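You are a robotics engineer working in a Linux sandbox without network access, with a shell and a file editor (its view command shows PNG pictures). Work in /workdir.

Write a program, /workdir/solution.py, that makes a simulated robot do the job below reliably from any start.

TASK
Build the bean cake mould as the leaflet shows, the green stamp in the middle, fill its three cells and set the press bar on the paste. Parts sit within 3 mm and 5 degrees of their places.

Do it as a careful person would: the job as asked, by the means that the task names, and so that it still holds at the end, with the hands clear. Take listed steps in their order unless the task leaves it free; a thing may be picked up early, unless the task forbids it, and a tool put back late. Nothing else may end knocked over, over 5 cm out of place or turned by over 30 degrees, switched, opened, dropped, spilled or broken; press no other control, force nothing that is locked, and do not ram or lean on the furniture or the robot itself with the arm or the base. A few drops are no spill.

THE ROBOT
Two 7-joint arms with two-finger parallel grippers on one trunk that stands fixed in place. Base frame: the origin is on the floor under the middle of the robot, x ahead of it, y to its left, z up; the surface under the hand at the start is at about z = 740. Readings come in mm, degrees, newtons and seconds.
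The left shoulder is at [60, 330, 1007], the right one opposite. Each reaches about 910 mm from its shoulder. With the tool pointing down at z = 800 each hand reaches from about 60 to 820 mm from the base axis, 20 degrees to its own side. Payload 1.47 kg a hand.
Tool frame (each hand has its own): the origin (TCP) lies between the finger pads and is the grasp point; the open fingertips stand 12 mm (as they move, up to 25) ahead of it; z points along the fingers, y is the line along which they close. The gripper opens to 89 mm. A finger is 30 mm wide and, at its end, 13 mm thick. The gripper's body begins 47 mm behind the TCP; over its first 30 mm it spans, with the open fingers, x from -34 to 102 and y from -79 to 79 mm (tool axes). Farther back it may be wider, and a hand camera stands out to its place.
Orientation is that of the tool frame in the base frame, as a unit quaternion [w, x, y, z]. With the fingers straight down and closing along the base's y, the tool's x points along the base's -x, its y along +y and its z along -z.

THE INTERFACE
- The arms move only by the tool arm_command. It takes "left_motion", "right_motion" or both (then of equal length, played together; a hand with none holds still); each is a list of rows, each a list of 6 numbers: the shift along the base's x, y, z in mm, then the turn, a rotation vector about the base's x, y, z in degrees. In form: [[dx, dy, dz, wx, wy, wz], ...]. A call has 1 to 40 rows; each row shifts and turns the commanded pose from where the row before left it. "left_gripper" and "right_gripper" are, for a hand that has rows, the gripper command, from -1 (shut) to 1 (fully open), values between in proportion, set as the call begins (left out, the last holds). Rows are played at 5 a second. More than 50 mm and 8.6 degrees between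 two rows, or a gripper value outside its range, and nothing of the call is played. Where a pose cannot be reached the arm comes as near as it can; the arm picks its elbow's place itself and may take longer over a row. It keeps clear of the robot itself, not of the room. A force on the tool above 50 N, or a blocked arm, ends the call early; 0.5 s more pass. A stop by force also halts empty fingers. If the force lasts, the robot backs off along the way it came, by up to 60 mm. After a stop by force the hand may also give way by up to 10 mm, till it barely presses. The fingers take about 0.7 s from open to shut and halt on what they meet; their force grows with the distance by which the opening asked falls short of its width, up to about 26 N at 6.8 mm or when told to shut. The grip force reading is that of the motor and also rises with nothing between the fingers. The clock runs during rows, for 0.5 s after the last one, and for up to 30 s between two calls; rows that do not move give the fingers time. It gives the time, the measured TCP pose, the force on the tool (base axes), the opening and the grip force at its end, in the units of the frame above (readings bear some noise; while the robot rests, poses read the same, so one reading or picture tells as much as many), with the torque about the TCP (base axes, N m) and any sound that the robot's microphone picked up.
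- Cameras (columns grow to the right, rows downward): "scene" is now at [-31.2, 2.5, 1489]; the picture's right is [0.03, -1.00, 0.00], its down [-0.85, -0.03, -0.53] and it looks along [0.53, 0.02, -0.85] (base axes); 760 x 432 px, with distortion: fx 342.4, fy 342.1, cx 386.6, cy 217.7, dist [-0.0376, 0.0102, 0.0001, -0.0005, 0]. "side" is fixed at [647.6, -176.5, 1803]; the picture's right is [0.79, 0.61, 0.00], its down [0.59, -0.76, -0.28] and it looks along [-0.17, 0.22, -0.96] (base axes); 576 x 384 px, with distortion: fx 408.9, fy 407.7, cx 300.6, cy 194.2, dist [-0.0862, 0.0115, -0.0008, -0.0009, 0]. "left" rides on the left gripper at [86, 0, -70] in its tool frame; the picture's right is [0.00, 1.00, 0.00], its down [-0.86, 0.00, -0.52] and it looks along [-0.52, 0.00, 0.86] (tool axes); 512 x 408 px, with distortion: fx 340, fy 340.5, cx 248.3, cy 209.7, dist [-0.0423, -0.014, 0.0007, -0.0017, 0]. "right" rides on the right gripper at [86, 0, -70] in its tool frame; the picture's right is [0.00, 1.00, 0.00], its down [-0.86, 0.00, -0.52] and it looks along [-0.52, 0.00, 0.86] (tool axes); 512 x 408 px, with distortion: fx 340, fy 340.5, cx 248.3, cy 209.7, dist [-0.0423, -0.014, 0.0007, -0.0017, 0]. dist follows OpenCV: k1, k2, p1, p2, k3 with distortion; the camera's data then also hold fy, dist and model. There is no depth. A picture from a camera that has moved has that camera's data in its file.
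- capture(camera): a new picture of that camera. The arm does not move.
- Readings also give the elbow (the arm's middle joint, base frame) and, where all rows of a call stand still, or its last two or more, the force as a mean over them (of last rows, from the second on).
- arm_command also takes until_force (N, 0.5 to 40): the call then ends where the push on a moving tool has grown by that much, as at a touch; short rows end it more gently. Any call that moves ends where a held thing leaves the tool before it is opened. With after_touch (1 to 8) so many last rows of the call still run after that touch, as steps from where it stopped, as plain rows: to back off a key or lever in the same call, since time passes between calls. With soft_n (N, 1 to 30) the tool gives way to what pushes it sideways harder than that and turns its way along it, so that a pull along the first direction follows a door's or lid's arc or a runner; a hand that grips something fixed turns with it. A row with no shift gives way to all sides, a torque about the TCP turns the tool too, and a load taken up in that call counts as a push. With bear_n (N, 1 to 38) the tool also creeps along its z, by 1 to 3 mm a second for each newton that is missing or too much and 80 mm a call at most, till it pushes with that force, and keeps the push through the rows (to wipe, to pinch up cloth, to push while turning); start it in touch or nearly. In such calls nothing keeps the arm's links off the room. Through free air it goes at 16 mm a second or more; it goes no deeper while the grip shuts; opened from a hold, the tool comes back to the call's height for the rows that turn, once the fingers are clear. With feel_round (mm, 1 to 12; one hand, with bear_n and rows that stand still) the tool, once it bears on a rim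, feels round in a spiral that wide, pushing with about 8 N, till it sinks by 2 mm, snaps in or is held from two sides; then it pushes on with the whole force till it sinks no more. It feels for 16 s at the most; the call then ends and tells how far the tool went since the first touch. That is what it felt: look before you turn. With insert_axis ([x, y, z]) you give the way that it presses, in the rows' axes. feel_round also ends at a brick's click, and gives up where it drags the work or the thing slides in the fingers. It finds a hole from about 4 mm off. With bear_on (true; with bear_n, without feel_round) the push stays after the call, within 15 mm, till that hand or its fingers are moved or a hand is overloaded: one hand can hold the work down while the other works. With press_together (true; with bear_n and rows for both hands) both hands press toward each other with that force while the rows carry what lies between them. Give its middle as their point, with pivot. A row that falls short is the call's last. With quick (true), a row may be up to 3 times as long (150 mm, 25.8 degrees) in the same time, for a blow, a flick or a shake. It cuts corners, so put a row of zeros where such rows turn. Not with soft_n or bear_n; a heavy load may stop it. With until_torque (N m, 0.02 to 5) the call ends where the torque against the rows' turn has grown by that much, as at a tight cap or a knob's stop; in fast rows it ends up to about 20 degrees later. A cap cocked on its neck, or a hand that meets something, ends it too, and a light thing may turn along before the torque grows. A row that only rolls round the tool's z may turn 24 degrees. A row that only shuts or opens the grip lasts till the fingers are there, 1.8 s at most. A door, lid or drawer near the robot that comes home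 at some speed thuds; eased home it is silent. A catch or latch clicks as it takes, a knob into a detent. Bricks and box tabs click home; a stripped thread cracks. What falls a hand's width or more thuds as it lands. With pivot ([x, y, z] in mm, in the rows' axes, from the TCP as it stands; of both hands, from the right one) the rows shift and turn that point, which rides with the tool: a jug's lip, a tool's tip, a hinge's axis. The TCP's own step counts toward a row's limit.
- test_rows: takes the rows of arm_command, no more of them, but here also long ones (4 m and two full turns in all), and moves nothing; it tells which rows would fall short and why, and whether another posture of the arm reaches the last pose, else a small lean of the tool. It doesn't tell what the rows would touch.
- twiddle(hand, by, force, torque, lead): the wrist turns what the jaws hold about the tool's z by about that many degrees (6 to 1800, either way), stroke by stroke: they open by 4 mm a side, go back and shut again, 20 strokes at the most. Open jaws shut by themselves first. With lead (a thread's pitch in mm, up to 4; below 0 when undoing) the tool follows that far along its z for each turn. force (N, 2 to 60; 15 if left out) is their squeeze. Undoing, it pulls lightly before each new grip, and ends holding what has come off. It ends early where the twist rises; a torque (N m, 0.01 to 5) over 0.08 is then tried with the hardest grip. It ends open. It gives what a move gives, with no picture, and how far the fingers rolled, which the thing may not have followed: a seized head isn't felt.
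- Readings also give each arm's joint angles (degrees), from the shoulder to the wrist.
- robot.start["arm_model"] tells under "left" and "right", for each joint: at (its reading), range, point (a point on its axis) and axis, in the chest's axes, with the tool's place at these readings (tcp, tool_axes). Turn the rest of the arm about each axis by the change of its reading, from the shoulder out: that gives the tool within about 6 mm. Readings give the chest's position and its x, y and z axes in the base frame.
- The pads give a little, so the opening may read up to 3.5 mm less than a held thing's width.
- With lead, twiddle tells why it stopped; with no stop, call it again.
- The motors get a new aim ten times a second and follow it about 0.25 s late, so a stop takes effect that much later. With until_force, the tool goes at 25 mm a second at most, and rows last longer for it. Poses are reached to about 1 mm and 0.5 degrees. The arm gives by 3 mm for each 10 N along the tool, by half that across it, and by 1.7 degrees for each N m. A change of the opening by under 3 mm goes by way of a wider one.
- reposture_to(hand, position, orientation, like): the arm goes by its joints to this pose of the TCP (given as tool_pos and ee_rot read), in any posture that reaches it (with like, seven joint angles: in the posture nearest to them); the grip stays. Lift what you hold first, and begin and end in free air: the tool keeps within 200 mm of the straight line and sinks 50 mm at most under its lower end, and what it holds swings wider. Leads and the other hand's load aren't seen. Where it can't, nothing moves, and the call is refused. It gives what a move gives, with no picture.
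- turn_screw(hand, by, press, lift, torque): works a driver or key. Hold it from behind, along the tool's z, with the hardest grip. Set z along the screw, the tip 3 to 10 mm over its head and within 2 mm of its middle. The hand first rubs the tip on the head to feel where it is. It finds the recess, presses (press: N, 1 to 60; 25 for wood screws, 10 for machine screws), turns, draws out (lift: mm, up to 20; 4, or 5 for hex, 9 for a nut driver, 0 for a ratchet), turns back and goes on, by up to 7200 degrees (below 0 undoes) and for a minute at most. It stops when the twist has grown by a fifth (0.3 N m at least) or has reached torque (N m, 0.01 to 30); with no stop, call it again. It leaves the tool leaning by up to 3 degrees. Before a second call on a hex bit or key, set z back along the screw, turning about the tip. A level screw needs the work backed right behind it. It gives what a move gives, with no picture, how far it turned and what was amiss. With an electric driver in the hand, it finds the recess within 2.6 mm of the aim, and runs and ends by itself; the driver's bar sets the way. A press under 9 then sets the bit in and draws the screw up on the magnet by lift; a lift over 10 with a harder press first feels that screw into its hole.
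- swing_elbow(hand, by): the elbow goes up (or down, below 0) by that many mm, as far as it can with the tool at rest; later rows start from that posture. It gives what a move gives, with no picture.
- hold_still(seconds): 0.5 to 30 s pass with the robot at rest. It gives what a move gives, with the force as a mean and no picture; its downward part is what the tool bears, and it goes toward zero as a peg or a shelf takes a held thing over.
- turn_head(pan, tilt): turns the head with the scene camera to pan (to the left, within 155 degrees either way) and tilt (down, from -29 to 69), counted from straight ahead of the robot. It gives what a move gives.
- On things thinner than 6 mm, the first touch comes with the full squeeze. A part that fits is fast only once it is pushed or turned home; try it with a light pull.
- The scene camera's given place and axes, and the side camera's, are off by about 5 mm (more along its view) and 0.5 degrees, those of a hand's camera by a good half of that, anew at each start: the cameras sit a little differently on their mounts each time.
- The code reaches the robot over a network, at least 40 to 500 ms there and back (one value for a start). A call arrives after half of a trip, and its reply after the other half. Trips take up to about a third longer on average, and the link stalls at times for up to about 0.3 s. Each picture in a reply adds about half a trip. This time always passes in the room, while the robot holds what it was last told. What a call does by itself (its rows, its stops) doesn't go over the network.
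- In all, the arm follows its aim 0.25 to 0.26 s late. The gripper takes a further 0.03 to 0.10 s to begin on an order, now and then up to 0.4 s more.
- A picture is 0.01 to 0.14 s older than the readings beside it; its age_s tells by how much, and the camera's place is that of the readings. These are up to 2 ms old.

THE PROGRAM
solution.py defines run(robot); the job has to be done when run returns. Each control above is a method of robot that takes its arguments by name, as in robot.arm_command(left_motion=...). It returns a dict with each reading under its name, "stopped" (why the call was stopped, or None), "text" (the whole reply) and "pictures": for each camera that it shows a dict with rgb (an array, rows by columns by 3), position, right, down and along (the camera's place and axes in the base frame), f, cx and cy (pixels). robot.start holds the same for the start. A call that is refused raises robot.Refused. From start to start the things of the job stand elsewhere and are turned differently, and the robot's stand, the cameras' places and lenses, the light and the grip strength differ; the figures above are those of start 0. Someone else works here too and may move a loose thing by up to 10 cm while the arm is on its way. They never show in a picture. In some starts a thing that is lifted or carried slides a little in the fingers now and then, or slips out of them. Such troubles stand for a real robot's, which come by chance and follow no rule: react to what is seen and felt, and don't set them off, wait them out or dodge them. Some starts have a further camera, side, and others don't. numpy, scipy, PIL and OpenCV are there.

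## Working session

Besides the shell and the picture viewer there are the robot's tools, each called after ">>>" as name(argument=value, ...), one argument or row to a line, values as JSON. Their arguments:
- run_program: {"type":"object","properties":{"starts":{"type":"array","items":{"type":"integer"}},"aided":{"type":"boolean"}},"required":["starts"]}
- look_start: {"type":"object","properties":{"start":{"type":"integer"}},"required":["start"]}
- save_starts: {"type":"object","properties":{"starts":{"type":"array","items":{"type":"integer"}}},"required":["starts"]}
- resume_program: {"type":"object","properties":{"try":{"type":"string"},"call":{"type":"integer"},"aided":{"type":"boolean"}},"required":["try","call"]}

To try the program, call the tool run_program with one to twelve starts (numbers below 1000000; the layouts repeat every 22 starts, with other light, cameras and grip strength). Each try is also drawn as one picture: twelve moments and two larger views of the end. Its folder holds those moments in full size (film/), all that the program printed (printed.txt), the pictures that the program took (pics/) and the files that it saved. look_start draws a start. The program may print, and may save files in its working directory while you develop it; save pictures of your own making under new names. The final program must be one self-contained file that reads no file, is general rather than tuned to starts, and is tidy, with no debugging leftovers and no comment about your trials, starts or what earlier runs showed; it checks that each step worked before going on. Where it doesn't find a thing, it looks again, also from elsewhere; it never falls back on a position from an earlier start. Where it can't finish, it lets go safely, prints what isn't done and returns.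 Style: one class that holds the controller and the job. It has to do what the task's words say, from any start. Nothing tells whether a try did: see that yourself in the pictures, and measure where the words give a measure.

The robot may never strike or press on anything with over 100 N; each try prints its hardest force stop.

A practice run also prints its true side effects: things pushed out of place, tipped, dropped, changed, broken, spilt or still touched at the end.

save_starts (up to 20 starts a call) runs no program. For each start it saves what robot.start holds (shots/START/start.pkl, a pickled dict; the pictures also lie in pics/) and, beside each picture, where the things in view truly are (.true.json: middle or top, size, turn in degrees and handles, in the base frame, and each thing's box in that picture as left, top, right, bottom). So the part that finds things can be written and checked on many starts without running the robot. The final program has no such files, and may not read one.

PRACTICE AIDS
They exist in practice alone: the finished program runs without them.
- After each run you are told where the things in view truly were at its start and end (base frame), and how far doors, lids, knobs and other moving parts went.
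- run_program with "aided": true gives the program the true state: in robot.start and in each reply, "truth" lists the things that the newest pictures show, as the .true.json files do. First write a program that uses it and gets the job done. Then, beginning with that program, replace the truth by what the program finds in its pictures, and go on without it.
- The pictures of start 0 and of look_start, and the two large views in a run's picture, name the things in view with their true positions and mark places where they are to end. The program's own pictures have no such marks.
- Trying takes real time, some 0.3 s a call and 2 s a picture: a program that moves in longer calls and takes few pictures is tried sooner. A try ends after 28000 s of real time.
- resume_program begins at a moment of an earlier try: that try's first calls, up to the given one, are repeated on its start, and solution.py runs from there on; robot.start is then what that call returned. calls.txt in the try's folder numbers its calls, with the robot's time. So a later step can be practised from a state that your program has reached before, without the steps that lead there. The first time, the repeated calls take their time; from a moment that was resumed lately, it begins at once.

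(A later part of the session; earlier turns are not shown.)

```bash
cd /workdir && cat src/b_vision.py
```

```text
# ---------------------------------------------------------------- pictures

RESTING = (5, 5, 0.05, 0.02, 0.02, 5)

def white_of(rgb):
    """The colour of the white table in a picture, or None where too little of it shows."""
    pixels = rgb[::4, ::4].reshape(-1, 3).astype(np.float32)
    top = pixels.max(1)
    pale = (top - pixels.min(1) < 0.2 * top) & (top > 0.65 * np.percentile(top, 97))
    return np.median(pixels[pale], axis=0) if pale.mean() > 0.04 else None


def colour_maps(rgb, white, scale):
    """For each colour of a part, how well each pixel fits it, from 0 to 1 (scale: pixels a mm)."""
    balanced = cv2.GaussianBlur(rgb, (0, 0), 0.7) / white.astype(np.float32)
    hue, saturation, value = cv2.split(cv2.cvtColor(balanced, cv2.COLOR_RGB2HSV))
    hue = np.where(hue > 300, hue - 360, hue)

    def within(channel, low, high, soft):
        return np.clip(np.minimum(channel - low, high - channel) / soft + 0.5, 0, 1)

    def morph(field, kind, size):
        return cv2.morphologyEx(field, kind, np.ones((int(size * scale) | 1,) * 2))

    tinted = within(saturation, 0.2, 2, 0.1) * within(value, 0.1, 9, 0.05)
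    maps = {
        "tinted": tinted,
        "wood": within(saturation, 0.14, 2, 0.1) * within(value, 0.1, 9, 0.05) * within(hue, 3, 33, 4),
        "pale wood": tinted * within(hue, 31, 44, 4) * within(saturation, 0, 0.68, 0.1),
        "yellow": within(saturation, 0.33, 2, 0.1) * within(hue, 43, 66, 4),
        "green": within(saturation, 0.12, 2, 0.08) * within(hue, 80, 175, 10),
        "red": tinted * within(hue, -25, 6, 4),
        "gilt": tinted * within(hue, 28, 55, 4),
    }
    maps["tan wood"] = maps["wood"] * (0.55 + 0.45 * within(hue, 24.5, 40, 3))
    # The stamps bear gilt patterns. The black one turns grey in glare, so its pattern stands for it.
    gilt = tinted * within(hue, 0, 100, 4)
    for name in ("green", "red"):
        maps[name] = np.maximum(maps[name], gilt * morph(morph(maps[name], cv2.MORPH_OPEN, 2), cv2.MORPH_CLOSE, 46))
    taken = np.maximum(morph(gilt, cv2.MORPH_OPEN, 13), np.maximum(maps["green"], maps["red"]))
    pattern = morph(maps["gilt"] * (1 - morph(taken, cv2.MORPH_DILATE, 5)), cv2.MORPH_CLOSE, 15)
    between = pattern * (1 - morph(tinted, cv2.MORPH_DILATE, 2))
    level, share = (cv2.blur(field, (int(50 * scale),) * 2) for field in (value * between, between))
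    plate = morph(pattern, cv2.MORPH_DILATE, 28) * within(value - level / (share + 1e-5), -1, 0.13, 0.1) * (1 - tinted)
    dark = morph(within(value, -1, 0.35, 0.1) * within(saturation, -1, 0.3, 0.1), cv2.MORPH_OPEN, 9)
    grey = 0.2 * within(value, -1, 0.8, 0.1) * (1 - tinted)
    maps["black"] = np.max([morph(pattern, cv2.MORPH_DILATE, 5), plate, dark, grey], axis=0)
    return maps


def project(view, points):
    """Pixels of points given in the camera's frame, and whether each lies in the picture."""
    depth = np.maximum(points[..., 2], 1e-3)
    x, y = np.clip(points[..., 0] / depth, -2, 2), np.clip(points[..., 1] / depth, -2, 2)
    k1, k2, p1, p2 = view.distortion
    r = x * x + y * y
    gain = 1 + r * (k1 + k2 * r)
    u = view.focal[0] * (x * gain + 2 * p1 * x * y + p2 * (r + 2 * x * x)) + view.centre[0]
    v = view.focal[1] * (y * gain + 2 * p2 * x * y + p1 * (r + 2 * y * y)) + view.centre[1]
    rows, columns = view.rgb.shape[:2]
    inside = (depth > 10) & (r < 2.5) & (u > 3) & (v > 3) & (u < columns - 4) & (v < rows - 4)
    return np.stack([u, v], -1), inside


def covered(view, solids):
    """The pixels that solids (pose, boxes, margin) cover."""
    mask = np.zeros(view.rgb.shape[:2], np.uint8)
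    for where, boxes, margin in solids:
        for one in boxes:
            points = mapped(inv(view.pose) @ where, corners([one + [[-margin], [margin]]]))
            pixels = points[:, :2] / np.maximum(points[:, 2:], 5) * view.focal + view.centre
            if points[:, 2].max() > 5:
                cv2.fillConvexPoly(mask, cv2.convexHull(pixels.round().astype(np.int32)), 1)
    return mask > 0


def colour_at(view, field, points):
    """A map's values at points in the camera's frame; NaN outside the picture."""
    pixels, inside = project(view, points)
    pixels = np.where(inside[..., None], pixels + 0.5, 0).astype(np.int32)
    return np.where(inside, field[pixels[..., 1], pixels[..., 0]], np.nan)


def facing(edges, eye):
    """Which edges face the eye, which of them are contours, and the way out of the shape there."""
    sight = unit(eye - edges[:, 0])
    first, second = (sight * edges[:, 2]).sum(-1), (sight * edges[:, 3]).sum(-1)
    contour = first * second < 0
    outward = np.where(contour[..., None], np.abs(second)[..., None] * edges[:, 2]
                       + np.abs(first)[..., None] * edges[:, 3], edges[:, 2] + edges[:, 3])
    return np.maximum(first, second) > 0, contour, unit(outward)


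def outline_scores(views, fields, shape, poses):
    """For each pose, how well the part's colour fills its contour and ends there (at most 1)."""
    edges = shape.outline.astype(np.float32)
    total, seen, expected = np.zeros((3, len(poses)))
    for view, field in zip(views, fields):
        local = (inv(view.pose) @ poses).astype(np.float32)
        back, origin = local[:, :3, :3].transpose(0, 2, 1), local[:, None, :3, 3]
        _, contour, outward = facing(edges, -origin @ local[:, :3, :3])
        step = np.maximum(3.0, 1.5 * origin[..., 2:] / view.focal[0]).astype(np.float32) * outward
        inner = colour_at(view, field, (edges[:, 0] - step) @ back + origin)
        outer = colour_at(view, field, (edges[:, 0] + step) @ back + origin)
        known = contour & ~np.isnan(inner)
        total += np.where(known, inner * (1 - 0.7 * np.nan_to_num(outer, nan=0.3)), 0).sum(1)
        seen += known.sum(1)
        expected = np.maximum(expected, contour.sum(1))
    return total / np.maximum(seen, 0.5 * expected)


def visible_edges(view, shape, where, solids):
    """Points, tangents, ways out and weights of the edge samples that show in a view (in the part's frame)."""
    eye = (inv(where) @ view.pose)[:3, 3]
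    shown, contour, outward = facing(shape.edges, eye)
    sharp = (shape.edges[:, 2] * shape.edges[:, 3]).sum(1) < 0.8
    keep = contour | (shown & sharp & (shape.edges[:, 4, 0] < 4))
    keep &= project(view, mapped(inv(view.pose) @ where, shape.edges[:, 0]))[1]
    edges, contour, outward = shape.edges[keep], contour[keep], outward[keep]
    keep = ~hidden(shape.boxes, edges[:, 0], eye, -0.1)
    for other, boxes, margin in solids:
        to_other = inv(other) @ where
        keep &= ~hidden(boxes, mapped(to_other, edges[:, 0]), mapped(to_other, eye), margin)
    points = edges[:, 0] + edges[:, 4] * (outward - edges[:, 2] - edges[:, 3])
    weights = np.where(contour, 1.0, 0.5 / np.maximum(1, edges[:, 4, 0]))
    return points[keep], edges[keep, 1], outward[keep], weights[keep]


def find_edges(view, field, pixels, normals, contour, reach):
    """Offset along each normal to the likeliest edge within reach pixels, its strength, the brightness there.

    On a contour, an edge where the part's colour ends counts for more.
    """
    offsets = np.arange(-reach - 1.75, reach + 1.76, 0.25)

    def along(image, aside):
        start = pixels + aside * normals[:, ::-1] * (-1, 1)
        grid = (start[:, None] + offsets[:, None] * normals[:, None]).astype(np.float32)
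        return cv2.remap(image, grid, None, cv2.INTER_CUBIC, borderMode=cv2.BORDER_REPLICATE)

    profile, colour = sum(along(view.rgb, aside) for aside in (-1, 0, 1))[:, 3:-3] / 3, along(field, 0)
    slope = norm(profile[:, 4:] - profile[:, :-4], axis=2)
    before, middle, after, offsets = slope[:, :-2], slope[:, 1:-1], slope[:, 2:], offsets[6:-6]
    merit = ((middle > before) & (middle >= after)) * np.sqrt(middle) * np.exp(-(offsets / reach) ** 2)
    merit *= 1 + 2 * contour[:, None] * np.clip(colour[:, :-12] - colour[:, 12:], 0, 1)
    best = np.arange(len(merit)), merit.argmax(1)
    bend = np.minimum(before[best] - 2 * middle[best] + after[best], -1e-6)
    fraction = np.clip(0.5 * (before[best] - after[best]) / bend, -1, 1)
    return offsets[best[1]] + 0.25 * fraction, middle[best] * (merit[best] > 0), profile.max((1, 2))


def edge_equations(view, shape, where, frame, solids, reach):
    """Per edge sample: how it moves (px) per twist about the frame; offset, weight, strength, direction."""
    points, tangents, outward, weights = visible_edges(view, shape, where, view.hand + solids)
    if not len(points):
        return np.zeros((0, 10))
    lengthwise = np.abs(tangents[:, 0]) > 0.9
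    to_frame, to_camera = inv(frame) @ where, inv(view.pose) @ frame
    points, tangents, outward = mapped(to_frame, points), tangents @ to_frame[:3, :3].T, outward @ to_frame[:3, :3].T
    in_camera = mapped(to_camera, points)
    pixels = project(view, in_camera)[0]
    rates = np.stack([project(view, in_camera + 0.01 * axis)[0] - pixels for axis in to_camera[:3, :3].T], -1) * 100
    normals = unit((rates @ tangents[..., None])[..., 0])[:, ::-1] * (-1, 1)
    normals *= np.where(normals[:, None] @ rates @ outward[..., None] < 0, -1, 1)[:, 0]
    gradient = (normals[:, None] @ rates)[:, 0]
    reach = np.clip(max(reach, 0.7) * view.focal[0] / np.median(in_camera[:, 2]), 2, 16)
    offsets, strength, brightness = find_edges(view, view.maps[shape.colour], pixels, normals, weights == 1, reach)
    weights = weights * np.sqrt(np.clip((brightness - 30) / 50, 0.05, 1))
    return np.c_[gradient, np.radians(np.cross(points, gradient)), offsets, weights, strength, lengthwise]


def fit_edges(views, shape, guess, frame, spread, solids=(), reaches=(4, 2.5, 1.5, 0.8, 0.5)):
    """Refine a pose on the edges, held to the guess by its spread (six values about the frame).

    Gives the pose and its support: the share of its edges that the pictures confirm, of those along
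    its length or of the others, whichever is less.
    """
    stiffness = np.diag(1.0 / np.square(spread))
    where = guess
    for reach in reaches:
        rows = np.concatenate([edge_equations(view, shape, where, frame, list(solids), reach) for view in views])
        if len(rows) < 15:
            return guess, 0.0
        rates, offsets, weights, strength, lengthwise = rows[:, :6], *rows[:, 6:].T
        drift = twist_of(inv(frame) @ where @ inv(guess) @ frame)
        step = np.zeros(6)
        for tolerance in np.maximum(0.35, np.percentile(np.abs(offsets), 75) * np.array([2, 1, 0.7, 0.5, 0.35])):
            trust = 4 * weights * np.clip((strength - 3) / 20, 0, 1) / (1 + ((offsets - rates @ step) / tolerance) ** 2)
            step = np.linalg.solve(rates.T * trust @ rates + stiffness, rates.T * trust @ offsets - stiffness @ drift)
        where = frame @ pose(step[:3], step[3:]) @ inv(frame) @ where
    agrees = (np.abs(offsets - rates @ step) < np.maximum(1.1, 0.6 * norm(rates[:, :3], axis=1))) & (strength > 5)
    shares = [(np.sum((agrees * weights ** 2)[group]) + 2) / (np.sum(weights[group] ** 2) + 3)
              for group in (lengthwise == 0, lengthwise == 1)]
    return where, min(shares)


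def colour_fields(views, colour, solids=()):
    """Each view's map of a colour, NaN where the hand or one of the solids covers it."""
    return [np.where(covered(view, view.hand + list(solids)), np.nan, view.maps[colour]) for view in views]


def twist_poses(twists):
    moves = np.tile(np.eye(4), (len(twists), 1, 1))
    moves[:, :3, :3] = Rotation.from_rotvec(twists[:, 3:], degrees=True).as_matrix()
    moves[:, :3, 3] = twists[:, :3]
    return moves


def grid_poses(start, frame, *steps):
    """The start pose moved about the frame by each combination of the steps (x, y, z and turns)."""
    return frame @ twist_poses(np.stack(np.meshgrid(*steps), -1).reshape(-1, 6).astype(float)) @ inv(frame) @ start


def steps(span, step):
    return np.arange(-span, span + step / 2, step)


def in_colour(views, fields, points):
    """Whether a point shows the colour in some view, and another colour in none."""
    values = np.array([colour_at(view, field, mapped(inv(view.pose), points)) for view, field in zip(views, fields)])
    return (values > 0.4).any(0), ~(values < 0.15).any(0)


def table_poses(views, fields, shape, rest, zone, step):
    """Poses of a part resting in a zone (a box) that the colour in the views leaves possible."""
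    size = np.ptp(shape.hull, axis=0)
    x, y = np.meshgrid(*(np.arange(low, high, step) for low, high in zone.T[:2]))
    middle = mapped(rest, shape.middle)
    places = np.c_[x.ravel(), y.ravel(), np.full(x.size, zone[0, 2] + middle[2])]
    places = places[np.logical_and(*in_colour(views, fields, places))]
    period = 90 if size[0] == size[1] and rest[2, 2] ** 2 > 0.5 else 180
    poses = []
    for yaw in np.arange(0, period, min(7.5, 90 * step / size[0])):
        turned = spin(z=yaw) @ shift(*-middle) @ rest
        keep = places
        for reach in (0.4, -0.4, 0.2, -0.2):
            keep = keep[in_colour(views, fields, keep + reach * size[0] * turned[:3, 0])[1]]
        across = 1.5 * norm(size[1:]) * spin(z=yaw)[:3, 1]
        ends = [in_colour(views, fields, keep + side * across) for side in (-1, 1)]
        keep = keep[~np.all(ends, axis=(0, 1))]
        some = np.tile(turned, (len(keep), 1, 1))
        some[:, :3, 3] += keep
        poses.append(some)
    return np.concatenate(poses)


def best_poses(views, fields, shape, poses, count, apart, least):
    """The best scoring poses, no two with both their ends nearer to each other than apart."""
    scores = np.concatenate([np.zeros(0)] + [outline_scores(views, fields, shape, poses[i:i + 2000])
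                                             for i in range(0, len(poses), 2000)])
    middles = poses[:, :3, :3] @ shape.middle + poses[:, :3, 3]
    axes = poses[:, :3, 0] * (shape.hull[1, 0] - shape.hull[1, 1])
    found = []
    while len(found) < count and scores.max(initial=0) > least:
        best = scores.argmax()
        found.append(poses[best])
        swing = np.minimum(norm(axes - axes[best], axis=1), norm(axes + axes[best], axis=1))
        scores[norm(middles - middles[best], axis=1) + swing < apart] = 0
    return found


def best_fit(views, shape, guesses, spread, solids, reaches=(4, 2.5, 1.5, 0.8, 0.5)):
    """The edge fit with the most support from several guesses, and that support."""
    fits = [fit_edges(views, shape, guess, guess @ shift(*shape.middle), spread, solids, reaches) for guess in guesses]
    return max(fits, key=lambda fit: fit[1], default=(None, 0.0))


def fit_near(views, shape, guess, solids, span, turn, spread=RESTING):
    """Search and fit a part within span mm and turn degrees of a guess, in the plane that it rests on."""
    if shape.colour == "yellow":
        spread = np.maximum(spread, (0, 0, 2, 0, 0, 0))  # paste may lie on the tray
    fields = colour_fields(views, shape.colour, solids)
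    frame = shift(*mapped(guess, shape.middle))
    across, round_z = steps(span, max(1.0, span / 7)), steps(turn, turn / 4)
    poses = grid_poses(guess, frame, across, across, 0, 0, 0, round_z)
    guesses = best_poses(views, fields, shape, poses, 3, 4, 0.3) + [guess]
    if shape.hull[1, 0] > 50:
        guesses += [first @ shift(along) for first in guesses[:1] for along in (-12, -6, 6, 12)]
    return best_fit(views, shape, guesses, spread, solids)


def find_parts(views, kind, zone, solids, count, rest=np.eye(4)):
    """Poses of up to count parts of a kind that rest in a zone, the clearest first."""
    shape = SHAPES[kind]
    fields = colour_fields(views, shape.colour, solids)
    poses = table_poses(views, fields, shape, rest, zone, 5.0)
    found = []
    for guess in best_poses(views, fields, shape, poses, 2 * count + 3, 22, 0.4):
        where, support = fit_near(views, shape, guess, solids, 4, 6)
        if support > 0.6:
            score = support * outline_scores(views, fields, shape, where[None])[0]
            found += [(score, where)] * int(score > 0.4)
    kept = []
    for score, where in sorted(found, key=lambda one: -one[0]):
        if all(box_distance(shape.boxes, mapped(inv(other) @ where, shape.points)) > 0 for _, other in kept):
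            kept.append((score, where))
    return [where for _, where in kept[:count]]


def face_agrees(views, shape, where):
    """For a stamp, whether its gilt pattern shows just if the pose has it face up."""
    if shape.colour not in ("green", "red", "black") or abs(where[2, 2]) < 0.5:
        return True
    face = mapped(where, np.array(list(product(steps(16, 2), steps(16, 2), [14]))))
    gilt = np.array([colour_at(view, view.maps["gilt"], mapped(inv(view.pose), face)) for view in views])
    return (np.nansum(gilt) > 0.08 * np.isfinite(gilt).sum()) == (where[2, 2] > 0)


def find_fallen(views, shape, last, things, scatter=70):
    """The pose of a part that lies in any way, on anything, round its last pose; None if it does not show."""
    things = [(other, where @ shift(25) if other is LEAFLET else where) for other, where in things]
    solids = [(where, other.boxes, -0.5) for other, where in things]
    fields = colour_fields(views, shape.colour)
    heights = height_map(things, mapped(last, shape.middle))
    core = np.concatenate([box_edges(one + [[2], [-2]], step=14.0)[:, 0] for one in shape.boxes])
    random = np.random.default_rng(0)

    def misfit(poses):
        """How much each pose floats in the air or reaches into other things."""
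        points = core @ poses[:, :3, :3].transpose(0, 2, 1) + poses[:, None, :3, 3]
        above = points[..., 2] - heights(points)
        return 0.02 * np.maximum(0, above.min(1) - 7) + 1.5 * (above < -3.5).mean(1)

    def scores(poses):
        return outline_scores(views, fields, shape, poses) - misfit(poses)

    def moved(poses, twists):
        return poses @ shift(*shape.middle) @ twist_poses(twists) @ shift(*-shape.middle)

    def rated(guesses):
        where, support = best_fit(views, shape, guesses, (5, 5, 5, 10, 10, 10), solids)
        where, support = best_fit(views, shape, [where], (5, 5, 5, 10, 10, 10), solids)
        sound = misfit(where[None])[0] < 0.3 and face_agrees(views, shape, where)
        return sound * (support + 0.5 * scores(where[None])[0]), support * sound, where

    places = random.normal(mapped(last, shape.middle), scatter, (300000, 3))
    places[:, 2] = heights(places) + random.uniform(0, 45, len(places))
    places = places[np.logical_and(*in_colour(views, fields, places))]
    if not len(places):
        return None
    found = []
    for rest in RESTS:
        twists = np.c_[random.choice(places, 8000), np.zeros((8000, 2)), random.normal(yaw_of(last), 15, 8000)]
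        twists[::2, 5] = random.uniform(-180, 180, 4000)
        poses = moved(twist_poses(twists) @ rest @ shift(*-shape.middle), random.normal(0, (0, 0, 0, 10, 7, 0), (8000, 6)))
        for keep, spread in ((120, 4), (60, 3), (30, 2), (15, 2), (8, 1), (4, 1)):
            poses = poses[np.argsort(-np.concatenate([scores(some) for some in np.array_split(poses, 4)]))[:keep]]
            poses = np.r_[poses, moved(np.repeat(poses, 1200 // keep, 0), random.normal(0, spread, (1200, 6)))]
        found.append(rated(poses[:4]))
    for _, _, where in sorted(found, key=lambda one: -one[0])[:2]:
        found += [rated([where @ shift(*shape.middle) @ rest @ shift(*-shape.middle)]) for rest in RESTS[1:]]
    _, support, where = max(found, key=lambda one: one[0])
    if shape.colour == "yellow" and where[2, 2] < -0.3:
        where = where @ shift(*shape.middle) @ spin(x=180) @ shift(*-shape.middle)
    return where if support > 0.55 else None


def confirmed(views, shape, where, solids):
    """Whether two of the views each show a part plainly at a pose."""
    def shows(view):
        middle = mapped(inv(view.pose) @ where, shape.middle)
        return project(view, middle)[1] and fit_edges([view], shape, where, where, [0.01] * 6, solids, [0.7])[1] > 0.65
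    return sum(map(shows, views)) >= 2


def find_leaflet(views, board):
    """The leaflet's pose behind the board, known by its two rows of four brown drawings, or None."""
    def on_page(offsets):
        drawings = np.c_[[147, 49, -49, -147] * 2, [196] * 4 + [60, 60, 78, 72]]
        across, up = (drawings[:, None] + offsets).reshape(-1, 2).T
        return mapped(spin(y=LEAFLET_SLOPE), np.c_[0 * up, across, up])

    drawn = on_page([(0, -8), (-28, -8), (28, 0), (-12, -12), (12, -5), (0, 8)])
    blank = on_page([(0, 45), (0, -38), (-49, 25), (49, -25), (-49, -35), (49, 40)])
    points, signs = np.r_[drawn, blank], np.repeat([1, -1], len(drawn))
    fields = colour_fields(views, "wood")
    best = shift(board[0, 3] + 260, board[1, 3], TABLE_Z)
    for reach, step in ((1.0, 12), (0.08, 3)):
        poses = grid_poses(best, best, steps(180 * reach, step), steps(300 * reach, step), 0, 0, 0, steps(2.5 * step, step / 2))
        scores = 0
        for view, field in zip(views, fields):
            local = inv(view.pose) @ poses
            values = colour_at(view, field, points @ local[:, :3, :3].transpose(0, 2, 1) + local[:, None, :3, 3])
            scores = scores + np.nansum((2 * values - 1) * signs, axis=1) / len(points)
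        best = poses[scores.argmax()]
    return best if scores.max() > 0.5 else None


# ---------------------------------------------------------------- the arm

WRIST_LENGTH, WRIST_REACH = 246.0, 725.0


def arm_forward(arm, angles):
    """The tool's pose in the chest's frame, and how it moves (mm, degrees) per degree of each joint."""
    axes, points = np.array(arm["axis"]), np.array(arm["point"])
    turns = Rotation.from_rotvec(axes * (angles - arm["at"])[:, None], degrees=True).as_matrix()
    rotation, offset = np.eye(3), np.zeros(3)
    for i, turn in enumerate(turns):
        offset = offset + rotation @ (points[i] - turn @ points[i])
        rotation = rotation @ turn
        axes[i], points[i] = rotation @ axes[i], rotation @ points[i] + offset
    tool = shift(*rotation @ arm["tcp"] + offset)
    tool[:3, :3] = rotation @ np.array(arm["tool_axes"]).T
    return tool, np.c_[np.radians(np.cross(axes, tool[:3, 3] - points)), axes].T


def arm_posture(arm, target):
    """Joint angles that reach a pose in the chest's frame with the elbow high and bent, or None."""
    limits = np.array(arm["range"]) + (8, -8)
    limits[3] = (40, 177)
    radial = target[:3, 3] - arm["point"][0]
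    if norm(radial - WRIST_LENGTH * target[:3, 2]) > WRIST_REACH:
        return None
    guess = np.array([np.degrees(np.arctan2(radial[1], radial[0])) * arm["axis"][0][2], 10, 0, 100, 0, 65, 0])
    tool, rates = arm_forward(arm, guess)
    roll = (turn_of(target @ inv(tool)) @ rates[3:, 6] + 180) % 360 - 180
    for last in [roll] + [roll - 360 * np.sign(roll)] * int(abs(roll) > 140):
        angles = np.r_[guess[:6], last]
        for _ in range(24):
            tool, rates = arm_forward(arm, angles)
            error = np.r_[target[:3, 3] - tool[:3, 3], turn_of(target @ inv(tool))]
            beyond = np.clip(angles, *limits.T) - angles
            rows = np.r_[rates, np.diag(3.0 * (beyond != 0)), 0.02 * np.eye(7)[2:3], 0.05 * np.eye(7)]
            step = np.linalg.lstsq(rows, np.r_[error, 3 * beyond, -0.02 * angles[2], np.zeros(7)], rcond=None)[0]
            angles = angles + step * min(1, 20 / np.abs(step).max())
            if np.abs(step).max() < 0.2:
                break
        if np.abs(error).max() < 0.7 and np.abs(beyond).max() < 2 and abs(angles[2]) < 75:
            return angles
    return None
```

```bash
cd /workdir && cat src/path.py
```

```text
def straight_path(start, end, step):
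    """Poses from start (left out) to end, no farther apart than a step and 8 degrees."""
    turn, travel = turn_of(inv(start) @ end), end[:3, 3] - start[:3, 3]
    count = int(np.ceil(max(1, norm(travel) / step, norm(turn) / 8)))
    return [shift(*share * travel) @ start @ spin(*share * turn) for share in np.arange(1, count + 1) / count]


def path_through(poses, step=35.0):
    return [one for start, end in zip(poses, poses[1:]) if not np.allclose(start, end)
            for one in straight_path(start, end, step)]


def rows_between(poses):
    return [np.r_[(after - before)[:3, 3], turn_of(after @ inv(before))].tolist()
            for before, after in zip(poses, poses[1:])]


def nearest_on_path(poses, tool):
    """Where on a path a stopped tool's commanded pose lies; the tool's own pose if it is far off."""
    fine = [poses[0]] + path_through(poses, 0.25)
    offsets = [norm((p - tool)[:3, 3]) + 50 * norm((p - tool)[:3, :3]) for p in fine]
    return fine[np.argmin(offsets)] if min(offsets) < 5 else tool


# ---------------------------------------------------------------- grips and seats

def make_grips(yaws, width, top, depth, offsets, leans, cants, extra_cost=0.0):
    """Ways to hold a part by its sides, the fingers' lowest corner at a depth under its top.

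    A lean is about the closing line. A cant is across it, so the part tilts as the pads close.
    """
    grips = []
    for yaw, offset, lean, cant in product(yaws, offsets, leans, cants):
        inside = (depth - 15 * np.sin(np.radians(abs(lean)))) / np.cos(np.radians(lean))
        middle = shift(offset, 0, top - depth / 2) @ spin(z=yaw)
        fingers = shift(z=depth / 2) @ spin(y=180 - lean) @ shift(z=inside - tip_reach(width))
        tilt = np.sin(np.radians(abs(cant)))
        rise = max(0.0, width / 2 * tilt - (top - depth / 2) * (1 - np.cos(np.radians(cant))))
        grips.append(SimpleNamespace(
            width=width, hold=middle @ fingers, take=shift(z=rise) @ middle @ spin(x=cant) @ fingers,
            opening=round(min(FULL_OPENING, width + 9 + 1.5 * depth * tilt)), cant=cant,
            release=round(width + (4 if width < 20 else 7)),
            cost=extra_cost + abs(offset) / 4 + max(-0.6 * lean, lean) + 2.5 * abs(cant)))
    return grips


def either_way(*values):
    return [0, *values, *(-value for value in values)]


QUARTERS, HALVES = (0, 90, 180, 270), (0, 180)
STAMP_GRIPS = make_grips(QUARTERS, 47, 14, 6.5, [0], either_way(6, 12), [0])
GRIPS = {
    "green stamp": STAMP_GRIPS, "red stamp": STAMP_GRIPS, "black stamp": STAMP_GRIPS,
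    "rail": make_grips(HALVES, 12, 35, 17, either_way(20, 45), either_way(10, 20), either_way(12, 24)),
    "slat": make_grips(HALVES, 10, 30, 16, either_way(7), either_way(10, 18, 24, 30, 36), either_way(12, 22, 32)),
    "paste": make_grips(QUARTERS, 42, 34, 12, [0], either_way(8, 16, 23, 30), either_way(8)),
    "press bar": (make_grips(HALVES, 22, 50, 20, [0], either_way(10, 20), either_way(6, 12))
                  + make_grips((90, 270), 80, 50, 20, [0], either_way(10, 20), [0], extra_cost=20)),
}


def all_round_grips(blocks, axes):
    """Ways to take a part that rests on any side, by one of its blocks, closing along one of its axes."""
    grips = []
    for block, rest, yaw in product(blocks, RESTS, QUARTERS):
        frame = shift(*block.mean(0)) @ inv(rest) @ spin(z=yaw)
        _, width, height = np.abs(frame[:3, :3].T @ np.ptp(block, axis=0)).round()
        if "xyz"[np.abs(frame[:3, 1]).argmax()] in axes:
            for grip in make_grips([0], width, height, min(height - 2.5, 17), [0], either_way(15, 30, 45), either_way(12)):
                grip.hold, grip.take = (frame @ shift(z=-height / 2) @ tool for tool in (grip.hold, grip.take))
                grips.append(grip)
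    return grips


ANY_GRIPS = {
    **{kind: all_round_grips([SHAPES[kind].hull], "xy") for kind in GRIPS if "stamp" in kind},
    "rail": all_round_grips([box((x - 20, x + 20), 6, (0, 35)) for x in (-60, 0, 60)], "yz"),
    "slat": all_round_grips([box((x - 15, x + 15), 5, (0, 30)) for x in (-40, 0, 40)], "yz"),
    "paste": all_round_grips([SHAPES["paste"].hull], "xyz"),
    "press bar": all_round_grips([box((x - 22, x + 22), 22, (0, 26)) for x in (-60, 60)], "yz"),
}


def make_seat(kind, x, y, z, sink, turns, yaw=0.0):
    """A place on the board, how far the part sinks into it, and the turns under which it fits alike."""
    return SimpleNamespace(kind=kind, pose=shift(x, y, z) @ spin(z=yaw), sink=sink, turns=turns)


def make_job(part=None, hand=None, grip=None, cost=np.inf, seat=None, sink=0):
    """One trip of a hand with a part: to a seat (its pose on the board) or, without one, to a free place."""
    return SimpleNamespace(part=part, hand=hand, grip=grip, cost=cost, seat=seat, sink=sink,
                           held=grip and inv(grip.hold), origin=None, helper=None, meeting=None)


# In the leaflet's order. The board's x points to the robot's left.
SEATS = ([make_seat(f"{colour} stamp", x, 0, 21, 5, QUARTERS) for colour, x in (("green", 0), ("red", 60), ("black", -60))]
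         + [make_seat("rail", 0, y, 21, 5, HALVES) for y in (-31, 31)]
         + [make_seat("slat", x, 0, 26, 30, HALVES, yaw=90) for x in (90, -90, 30, -30)]
         + [make_seat("paste", x, 0, 36, 20, QUARTERS) for x in (0, 60, -60)]
         + [make_seat("press bar", 0, 0, 70, 42, HALVES)])
```

```bash
cd /workdir && sed -n 1,360p src/c_robot.py
```

```text
# ---------------------------------------------------------------- the controller and the job

CAMERA = shift(86.2, 0, -69.2) @ spin(y=-31.1) @ spin(z=90)
TRAVEL_Z = TABLE_Z + 210
MEETING_Z = TABLE_Z + 240
HOVER = 60.0
LOW_THINGS = 40.0
CARRY_GAP = 20
STAND_OFF = 150.0
ROOM = 4.0


class Unfinished(Exception):
    """The job cannot go on."""


class Setback(Exception):
    """A step did not work; the robot looks again and tries anew."""


def require(condition, reason):
    if not condition:
        raise Setback(reason)


class MouldBuilder:
    def __init__(self, robot):
        self.robot = robot
        self.state = robot.start
        self.chest = shift(*robot.start["chest position"])
        self.aim = {hand: self.tool(hand) for hand in SIDE}
        self.mount = {camera: np.eye(4) for camera in ("left", "right", "scene")}
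        self.white = {}
        self.parked = set()
        self.board = None
        self.leaflet = None
        self.loose = []
        self.homes = []
        self.last_seen = {}
        self.holder = None
        self.built = {}
        self.mould = SHAPES["board"]

    # ------------------------------------------------------------ moving

    def tool(self, hand):
        matrix = shift(*self.state[f"{hand}_tool_pos"])
        matrix[:3, :3] = Rotation.from_quat(np.roll(self.state[f"{hand}_ee_rot"], -1)).as_matrix()
        return matrix

    def opening(self, hand):
        return self.state[f"{hand}_opening"]

    def posture(self, hand, target):
        return arm_posture(self.robot.start["arm_model"][hand], inv(self.chest) @ target)

    def play(self, hand, path, opening=None, **guards):
        """Run the tool through the poses, a row each; False if the robot stopped on the way."""
        if opening is not None:
            guards[f"{hand}_gripper"] = float(np.clip(2 * opening / FULL_OPENING - 1, -1, 1))
        for first in range(0, len(path), 40):
            poses = [self.aim[hand]] + path[first:first + 40]
            self.state = self.robot.arm_command(**{f"{hand}_motion": rows_between(poses)}, **guards)
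            self.aim[hand] = poses[-1]
            if self.state["stopped"] or "out of reach" in self.state["text"]:
                self.aim[hand] = nearest_on_path(poses, self.tool(hand))
                return False
        return True

    def move(self, hand, target, step=35.0, **options):
        return self.play(hand, straight_path(self.aim[hand], target, step), **options)

    def nudge(self, hand, x=0.0, y=0.0, z=0.0, **options):
        return self.move(hand, shift(x, y, z) @ self.aim[hand], **options)

    def set_opening(self, hand, opening):
        rows = 3 + int(abs(self.opening(hand) - opening) / 25)
        return self.play(hand, [self.aim[hand]] * rows, opening)

    def reposture(self, hand, target):
        """Go through free air to a pose, in the posture with the elbow high."""
        angles = self.posture(hand, target)
        orientation = np.roll(Rotation.from_matrix(target[:3, :3]).as_quat(), 1)
        like = {} if angles is None else {"like": angles.tolist()}
        try:
            self.state = self.robot.reposture_to(hand=hand, position=target[:3, 3].tolist(),
                                                 orientation=orientation.tolist(), **like)
        except self.robot.Refused:
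            return False
        arrived = norm(self.tool(hand)[:3, 3] - target[:3, 3]) < 3 and not self.state["stopped"]
        self.aim[hand] = target if arrived else self.tool(hand)
        return arrived

    def way_up(self, hand, start, height):
        """Poses from the start up to a height, as straight as the arm's reach allows."""
        inward = unit((self.chest[:3, 3] + (60, 330 * SIDE[hand], 0) - start[:3, 3]) * (1, 1, 0))
        way = [start]
        while way[-1][2, 3] < height - 1:
            above = shift(z=min(30, height - way[-1][2, 3])) @ way[-1]
            choices = (shift(*distance * inward) @ above for distance in range(0, 80, 10))
            way.append(next((one for one in choices if self.posture(hand, one) is not None), above))
        return way

    def back_from_leaflet(self, tool):
        return tool if self.board is None else shift(min(0.0, self.board[0, 3] + 80 - tool[0, 3])) @ tool

    def travel(self, hand, target, opening=None):
        """Take the empty hand over everything on the table to a pose, the other hand out of its way."""
        if hand in self.parked:
            self.park("left" if hand == "right" else "right")
        self.parked.discard(hand)
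        ways = [self.way_up(hand, end, TRAVEL_Z) for end in (self.aim[hand], target)]
        way_out, way_in = (way + [self.back_from_leaflet(way[-1])] for way in ways)
        way_in.reverse()
        if not (self.play(hand, path_through(way_out)) and self.reposture(hand, way_in[0])):
            return False
        return self.play(hand, path_through(way_in) or [target], opening)

    def park(self, hand):
        if hand not in self.parked:
            self.travel(hand, tool_pose((300, 520 * SIDE[hand], TABLE_Z + 300), 90 * SIDE[hand]))
            self.parked.add(hand)

    # ------------------------------------------------------------ looking

    def look(self, camera):
        picture = self.robot.capture(camera=camera)["pictures"][camera]
        given = shift(*picture["position"])
        given[:3, :3] = Rotation.from_matrix(np.array([picture[k] for k in ("right", "down", "along")]).T).as_matrix()
        view = SimpleNamespace(rgb=picture["rgb"].astype(np.float32), given=given, pose=given @ self.mount[camera],
                               focal=np.array([picture["f"], picture.get("fy", picture["f"])]),
                               centre=np.array([picture["cx"], picture["cy"]]),
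                               distortion=[float(k) for k in picture.get("dist", (0, 0, 0, 0))[:4]],
                               tool=given @ inv(CAMERA), hand=[])
        if camera in SIDE:
            view.hand = [(view.tool, finger_boxes(self.opening(camera)), 1.0)]
        white = white_of(view.rgb)
        self.white[camera] = white if white is not None else self.white.get(camera, np.full(3, 180.0))
        distance = (given[2, 3] - TABLE_Z - 15) / max(0.5, -given[2, 2])
        view.maps = colour_maps(view.rgb, self.white[camera], view.focal[0] / max(distance, 100))
        return view

    def look_from(self, hand, point, distance, heading, lean=0.0):
        """A picture of a point, in a list, from the first of some like poses that the arm reaches."""
        for (nearer, more_lean), turn in product(((1.0, 0), (0.92, 10), (0.85, 20), (0.8, 30)), (0, 25)):
            turned = tool_pose(point, heading + turn * SIDE[hand], lean + more_lean)
            target = turned @ CAMERA @ shift(z=-distance * nearer) @ inv(CAMERA)
            target[:3, 3] -= turned[:3, :3] @ CAMERA[:3, 3]
            clear = self.clearance(hand_shape(FULL_OPENING), target) > 25 and target[2, 3] > TABLE_Z + POST_TOP + 35
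            if clear and self.posture(hand, target) is not None and self.travel(hand, target, FULL_OPENING):
                return [self.look(hand)]
        return []

    def things(self, but=None):
        """Shape and pose of all that is known to stand on the table."""
        things = [(self.mould, self.board), (LEAFLET, self.leaflet)]
        things += [(SHAPES[part.kind], part.pose) for part in self.loose if part is not but]
        return [(shape, where) for shape, where in things if where is not None]

    def solids(self, but=None):
        return [(where, shape.boxes, -20.0 if shape is LEAFLET else 0.5) for shape, where in self.things(but)]

    def clearance(self, shape, where, but=None):
        return min([mapped(where, shape.points)[:, 2].min() - TABLE_Z + 3]
                   + [gap_between(shape, where, *thing) for thing in self.things(but)])

    def find_board(self):
        shape = SHAPES["board"]
        for pan, tilt in ((None, None), (0, 58), (25, 50), (-25, 50)):
            if pan is not None:
                self.state = self.robot.turn_head(pan=pan, tilt=tilt)
            view = self.look("scene")
            fields = colour_fields([view], "wood")
            poses = table_poses([view], fields, shape, np.eye(4), box((200, 850), 450, (TABLE_Z, TABLE_Z)), 10)
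            for self.board in best_poses([view], fields, shape, poses, 1, 50, 0.6):
                return view
        raise Unfinished("the board was not found")

    def calibrate(self, hand):
        """Find from several sides of the board how the hand's camera sits, and where the board is."""
        side, seen = SIDE[hand], []
        self.mount[hand] = np.eye(4)
        for distance, heading, lean in ((280, -5, 0), (290, 90, -15), (290, -100, 10), (270, 20, 10), (300, 180, -20)):
            if len(seen) < 4:
                for view in self.look_from(hand, self.board[:3, 3] + (0, 0, BOARD_TOP), distance, side * heading, lean):
                    where, support = self.fit_board([view], (10, 10, 10, 2, 2, 3), (21, 105))
                    if support > 0.7:
                        moved = norm((where - self.board)[:3, 3]) > 15
                        seen = seen * (not moved) + [(view.given, inv(view.pose) @ where)]
                        self.board = shift(*where[:2, 3], TABLE_Z) @ spin(z=yaw_of(where))
        if len(seen) < 2:
            raise Unfinished(f"the {hand} camera did not find the board")

        def unpack(values):
            return pose(values[:3], values[3:6]), self.board @ pose(values[6:9], values[9:])

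        def misfit(values):
            mount, board = unpack(values)
            errors = [twist_of(inv(board) @ given @ mount @ local) / np.repeat([0.4, 0.15], 3) for given, local in seen]
            return np.r_[np.ravel(errors), values[:6] / (2, 2, 4, 0.4, 0.4, 0.4), values[8:11] / (0.5, 0.1, 0.1)]

        self.mount[hand], self.board = unpack(least_squares(misfit, np.zeros(12), loss="soft_l1").x)

    def fit_board(self, views, spread, spans, solids=()):
        """The board's pose and support, searched ever wider round its last place."""
        where, support = None, 0.0
        for span in spans:
            guess = self.board
            if span > 30:
                poses = grid_poses(guess, guess, steps(span, 7), steps(span, 7), 0, 0, 0, steps(30, 3))
                guess, = best_poses(views, colour_fields(views, "wood"), self.mould, poses, 1, 50, -1)
            where, support = fit_near(views, self.mould, guess, solids, min(span, 21), 4, spread)
            if support > 0.6:
                break
        return where, support

    def missing(self, kind):
        open_seats = [seat for index, seat in enumerate(SEATS) if seat.kind == kind and index not in self.built]
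        return len(open_seats) - sum(part.kind == kind for part in self.loose)

    def note(self, kind, where):
        self.loose.append(SimpleNamespace(kind=kind, pose=where, failed=[]))

    def forget(self, part):
        self.loose = [other for other in self.loose if other is not part]

    def collect(self, views, zone):
        """Note the parts not yet known that stand upright in a zone of the table."""
        for kind in ("press bar", "rail", "slat", "paste", "red stamp", "green stamp", "black stamp"):
            if views and self.missing(kind) > 0:
                for where in find_parts(views, kind, zone, self.solids(), self.missing(kind)):
                    self.note(kind, where)

    def zone(self, x, y):
        return box(x, y, 0) + (*self.board[:2, 3], TABLE_Z)

    def survey(self):
        for hand in SIDE:
            self.park(hand)
        behind, beside = [self.find_board()], {}
        for hand, side in SIDE.items():
            self.calibrate(hand)
            middle = self.board[:3, 3] + (0, 0, 15)
            behind += self.look_from(hand, middle + (170, 0, 0), 380, -10 * side)
            self.leaflet = find_leaflet(behind, self.board)
            beside[hand] = (self.look_from(hand, middle + (20, 310 * side, 0), 420, 15 * side, -12)
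                            + self.look_from(hand, middle + (190, 290 * side, 0), 400, 35 * side))
        self.collect(behind[1:], self.zone((80, 260), 200))
        for hand, side in SIDE.items():
            self.collect(beside[hand] + behind[1:], self.zone((-200, 380), (-20 * side, 560 * side)))

    def look_round(self, point):
        """Pictures of a place from three sides; the board is measured anew if it is near."""
        hand, views = "left" if point[1] > 0 else "right", []
        for distance, heading, lean in ((300, 0, 0), (300, 90, -10), (300, -90, 0), (280, 45, 10), (280, 135, -25)):
            if len(views) < 3:
                views += self.look_from(hand, (*point[:2], TABLE_Z + 30), distance, heading * SIDE[hand], lean)
        if views and norm((point - self.board[:3, 3])[:2]) < 200:
            where, support = self.fit_board(views, (5, 5, 0.3, 0.05, 0.05, 3), (7, 105))
            self.board = where if support > 0.5 else self.board
        return views

    def seek(self, kind, last, views):
        """Note a part that lies in any way round a pose; a doubtful find is looked at from above itself."""
        shape = SHAPES[kind]
        for look_closer in (True, False):
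            last = find_fallen(views, shape, last, self.things()) if views else None
            if last is None:
                return
            if confirmed(views, shape, last, self.solids()):
                return self.note(kind, last)
            if look_closer:
                views = self.look_round(mapped(last, shape.middle))

    def look_again(self, point):
        """Check the loose parts round a place, and seek those that are no longer where they were."""
        views = self.look_round(point)
        near = [part for part in self.loose if norm((part.pose[:3, 3] - point)[:2]) < 120]
        lost = [part for part in near if not self.refind(part, views, 4)] if views else []
        for part in lost:
            self.forget(part)
        for part in lost:
            self.last_seen[part.kind] = part.pose[:3, 3]
            self.seek(part.kind, part.pose, views)

    def search(self, kind):
        """Look for a missing part round its last place, then all over the table; yields after each place."""
        places = [self.board[:3, 3] + (x, y, 0) for x, y in product((0, 200), (300, -300, 0, 480, -480))]
        if kind in self.last_seen:
            places[:0] = [self.last_seen[kind] + (x, y, 0) for x, y in ((130, 0), (0, 140), (0, -140), (-100, 0))]
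        for x, y, _ in places:
            views = self.look_round(np.array([x, y, TABLE_Z]))
            self.collect(views, box(170, 170, 0) + (x, y, TABLE_Z))
            if self.missing(kind) > 0:
                self.seek(kind, shift(x, y, TABLE_Z), views)
            yield

    # ------------------------------------------------------------ planning

    def effort(self, part, hand, grip, target=None):
        """The cost of taking a part, or of setting it at a target (infinite without reach or room); the wrist's roll."""
        cost = 0.0
        if target is None:
            tool, shape, rise = part.pose @ grip.take, hand_shape(grip.opening), HOVER
            poses = [tool @ shift(z=-back) for back in (0, 15, 35, HOVER)]
            poses += [shift(z=40) @ poses[0], shift(z=40) @ poses[-1]]
            cost += grip.cost + max(0.0, -SIDE[hand] * part.pose[1, 3]) / 5
            cost += sum(15 * abs(tool[:3, 1] @ old[:3, 1]) * (tool[:3, 2] @ old[:3, 2]) ** 8 for old in part.failed)
        else:
            tool, shape, rise = target @ grip.hold, hand_shape(grip.release), 85
            poses = [shift(z=up) @ tool for up in (0, 15, 35, HOVER)]
        angles = self.posture(hand, tool) if tool[2, 2] < -0.45 else None
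        if angles is None or self.posture(hand, shift(z=rise) @ tool) is None:
            return np.inf, 0.0
        room = ROOM
        for one in poses:
            room = min(room, self.clearance(shape, one, part))
            if room < 0.5:
                return np.inf, 0.0
        return cost + abs(angles[2]) / 5 + max(0, 55 - angles[3]) / 3 + 5 * (ROOM - room), angles[6]

    def plan(self, part, seat, best):
        """The handiest way to take a part and seat it, if it is better than the best so far."""
        for grip, hand in product(sorted(GRIPS[part.kind], key=lambda one: one.cost), SIDE):
            if grip.cost + max(0.0, -SIDE[hand] * part.pose[1, 3]) / 5 < best.cost:
                taking, roll = self.effort(part, hand, grip)
                for place in (seat.pose @ spin(z=turn) for turn in seat.turns if taking < best.cost):
                    setting, end_roll = self.effort(part, hand, grip, self.board @ place)
                    cost = taking + setting + abs(roll - end_roll) / 20
                    if cost < best.cost:
                        best = make_job(part, hand, grip, cost, place, seat.sink)
        return best

    def plan_rescue(self, part, seat):
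        """For a part that cannot be seated as it lies: to set it down upright first, or to pass it to the other hand."""
        def feasible(jobs):
            return sorted((job for job in jobs if job.cost < np.inf), key=lambda job: job.cost)

        takes = feasible(make_job(part, hand, grip, self.effort(part, hand, grip)[0])
                         for grip, hand in product(ANY_GRIPS[part.kind], SIDE))
        for job in takes:
            if job.grip.hold[2, 2] < -0.8 and self.free_place(job) is not None:
                return job
        seats = feasible(make_job(part, hand, grip, grip.cost + self.effort(part, hand, grip, self.board @ place)[0],
                                  place, seat.sink)
                         for grip, hand, place in product(GRIPS[part.kind], SIDE, (seat.pose @ spin(z=t) for t in seat.turns))
                         if takes and not grip.cant)
        for helper, job in sorted(product(takes, seats), key=lambda pair: pair[0].cost + pair[1].cost):
            job.meeting = self.meeting(helper, job) if helper.hand != job.hand else None
            if job.meeting is not None:
                job.helper = helper
                return job
        return None

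    def meeting(self, helper, job):
        """A pose over the board at which the part can pass from the helper's hand to the other, or None."""
        first, second = (hand_shape(one.grip.opening) for one in (helper, job))
        for back, other_back in ((0, 0), (20, 0), (0, 20), (45, 0), (0, 45)):
```

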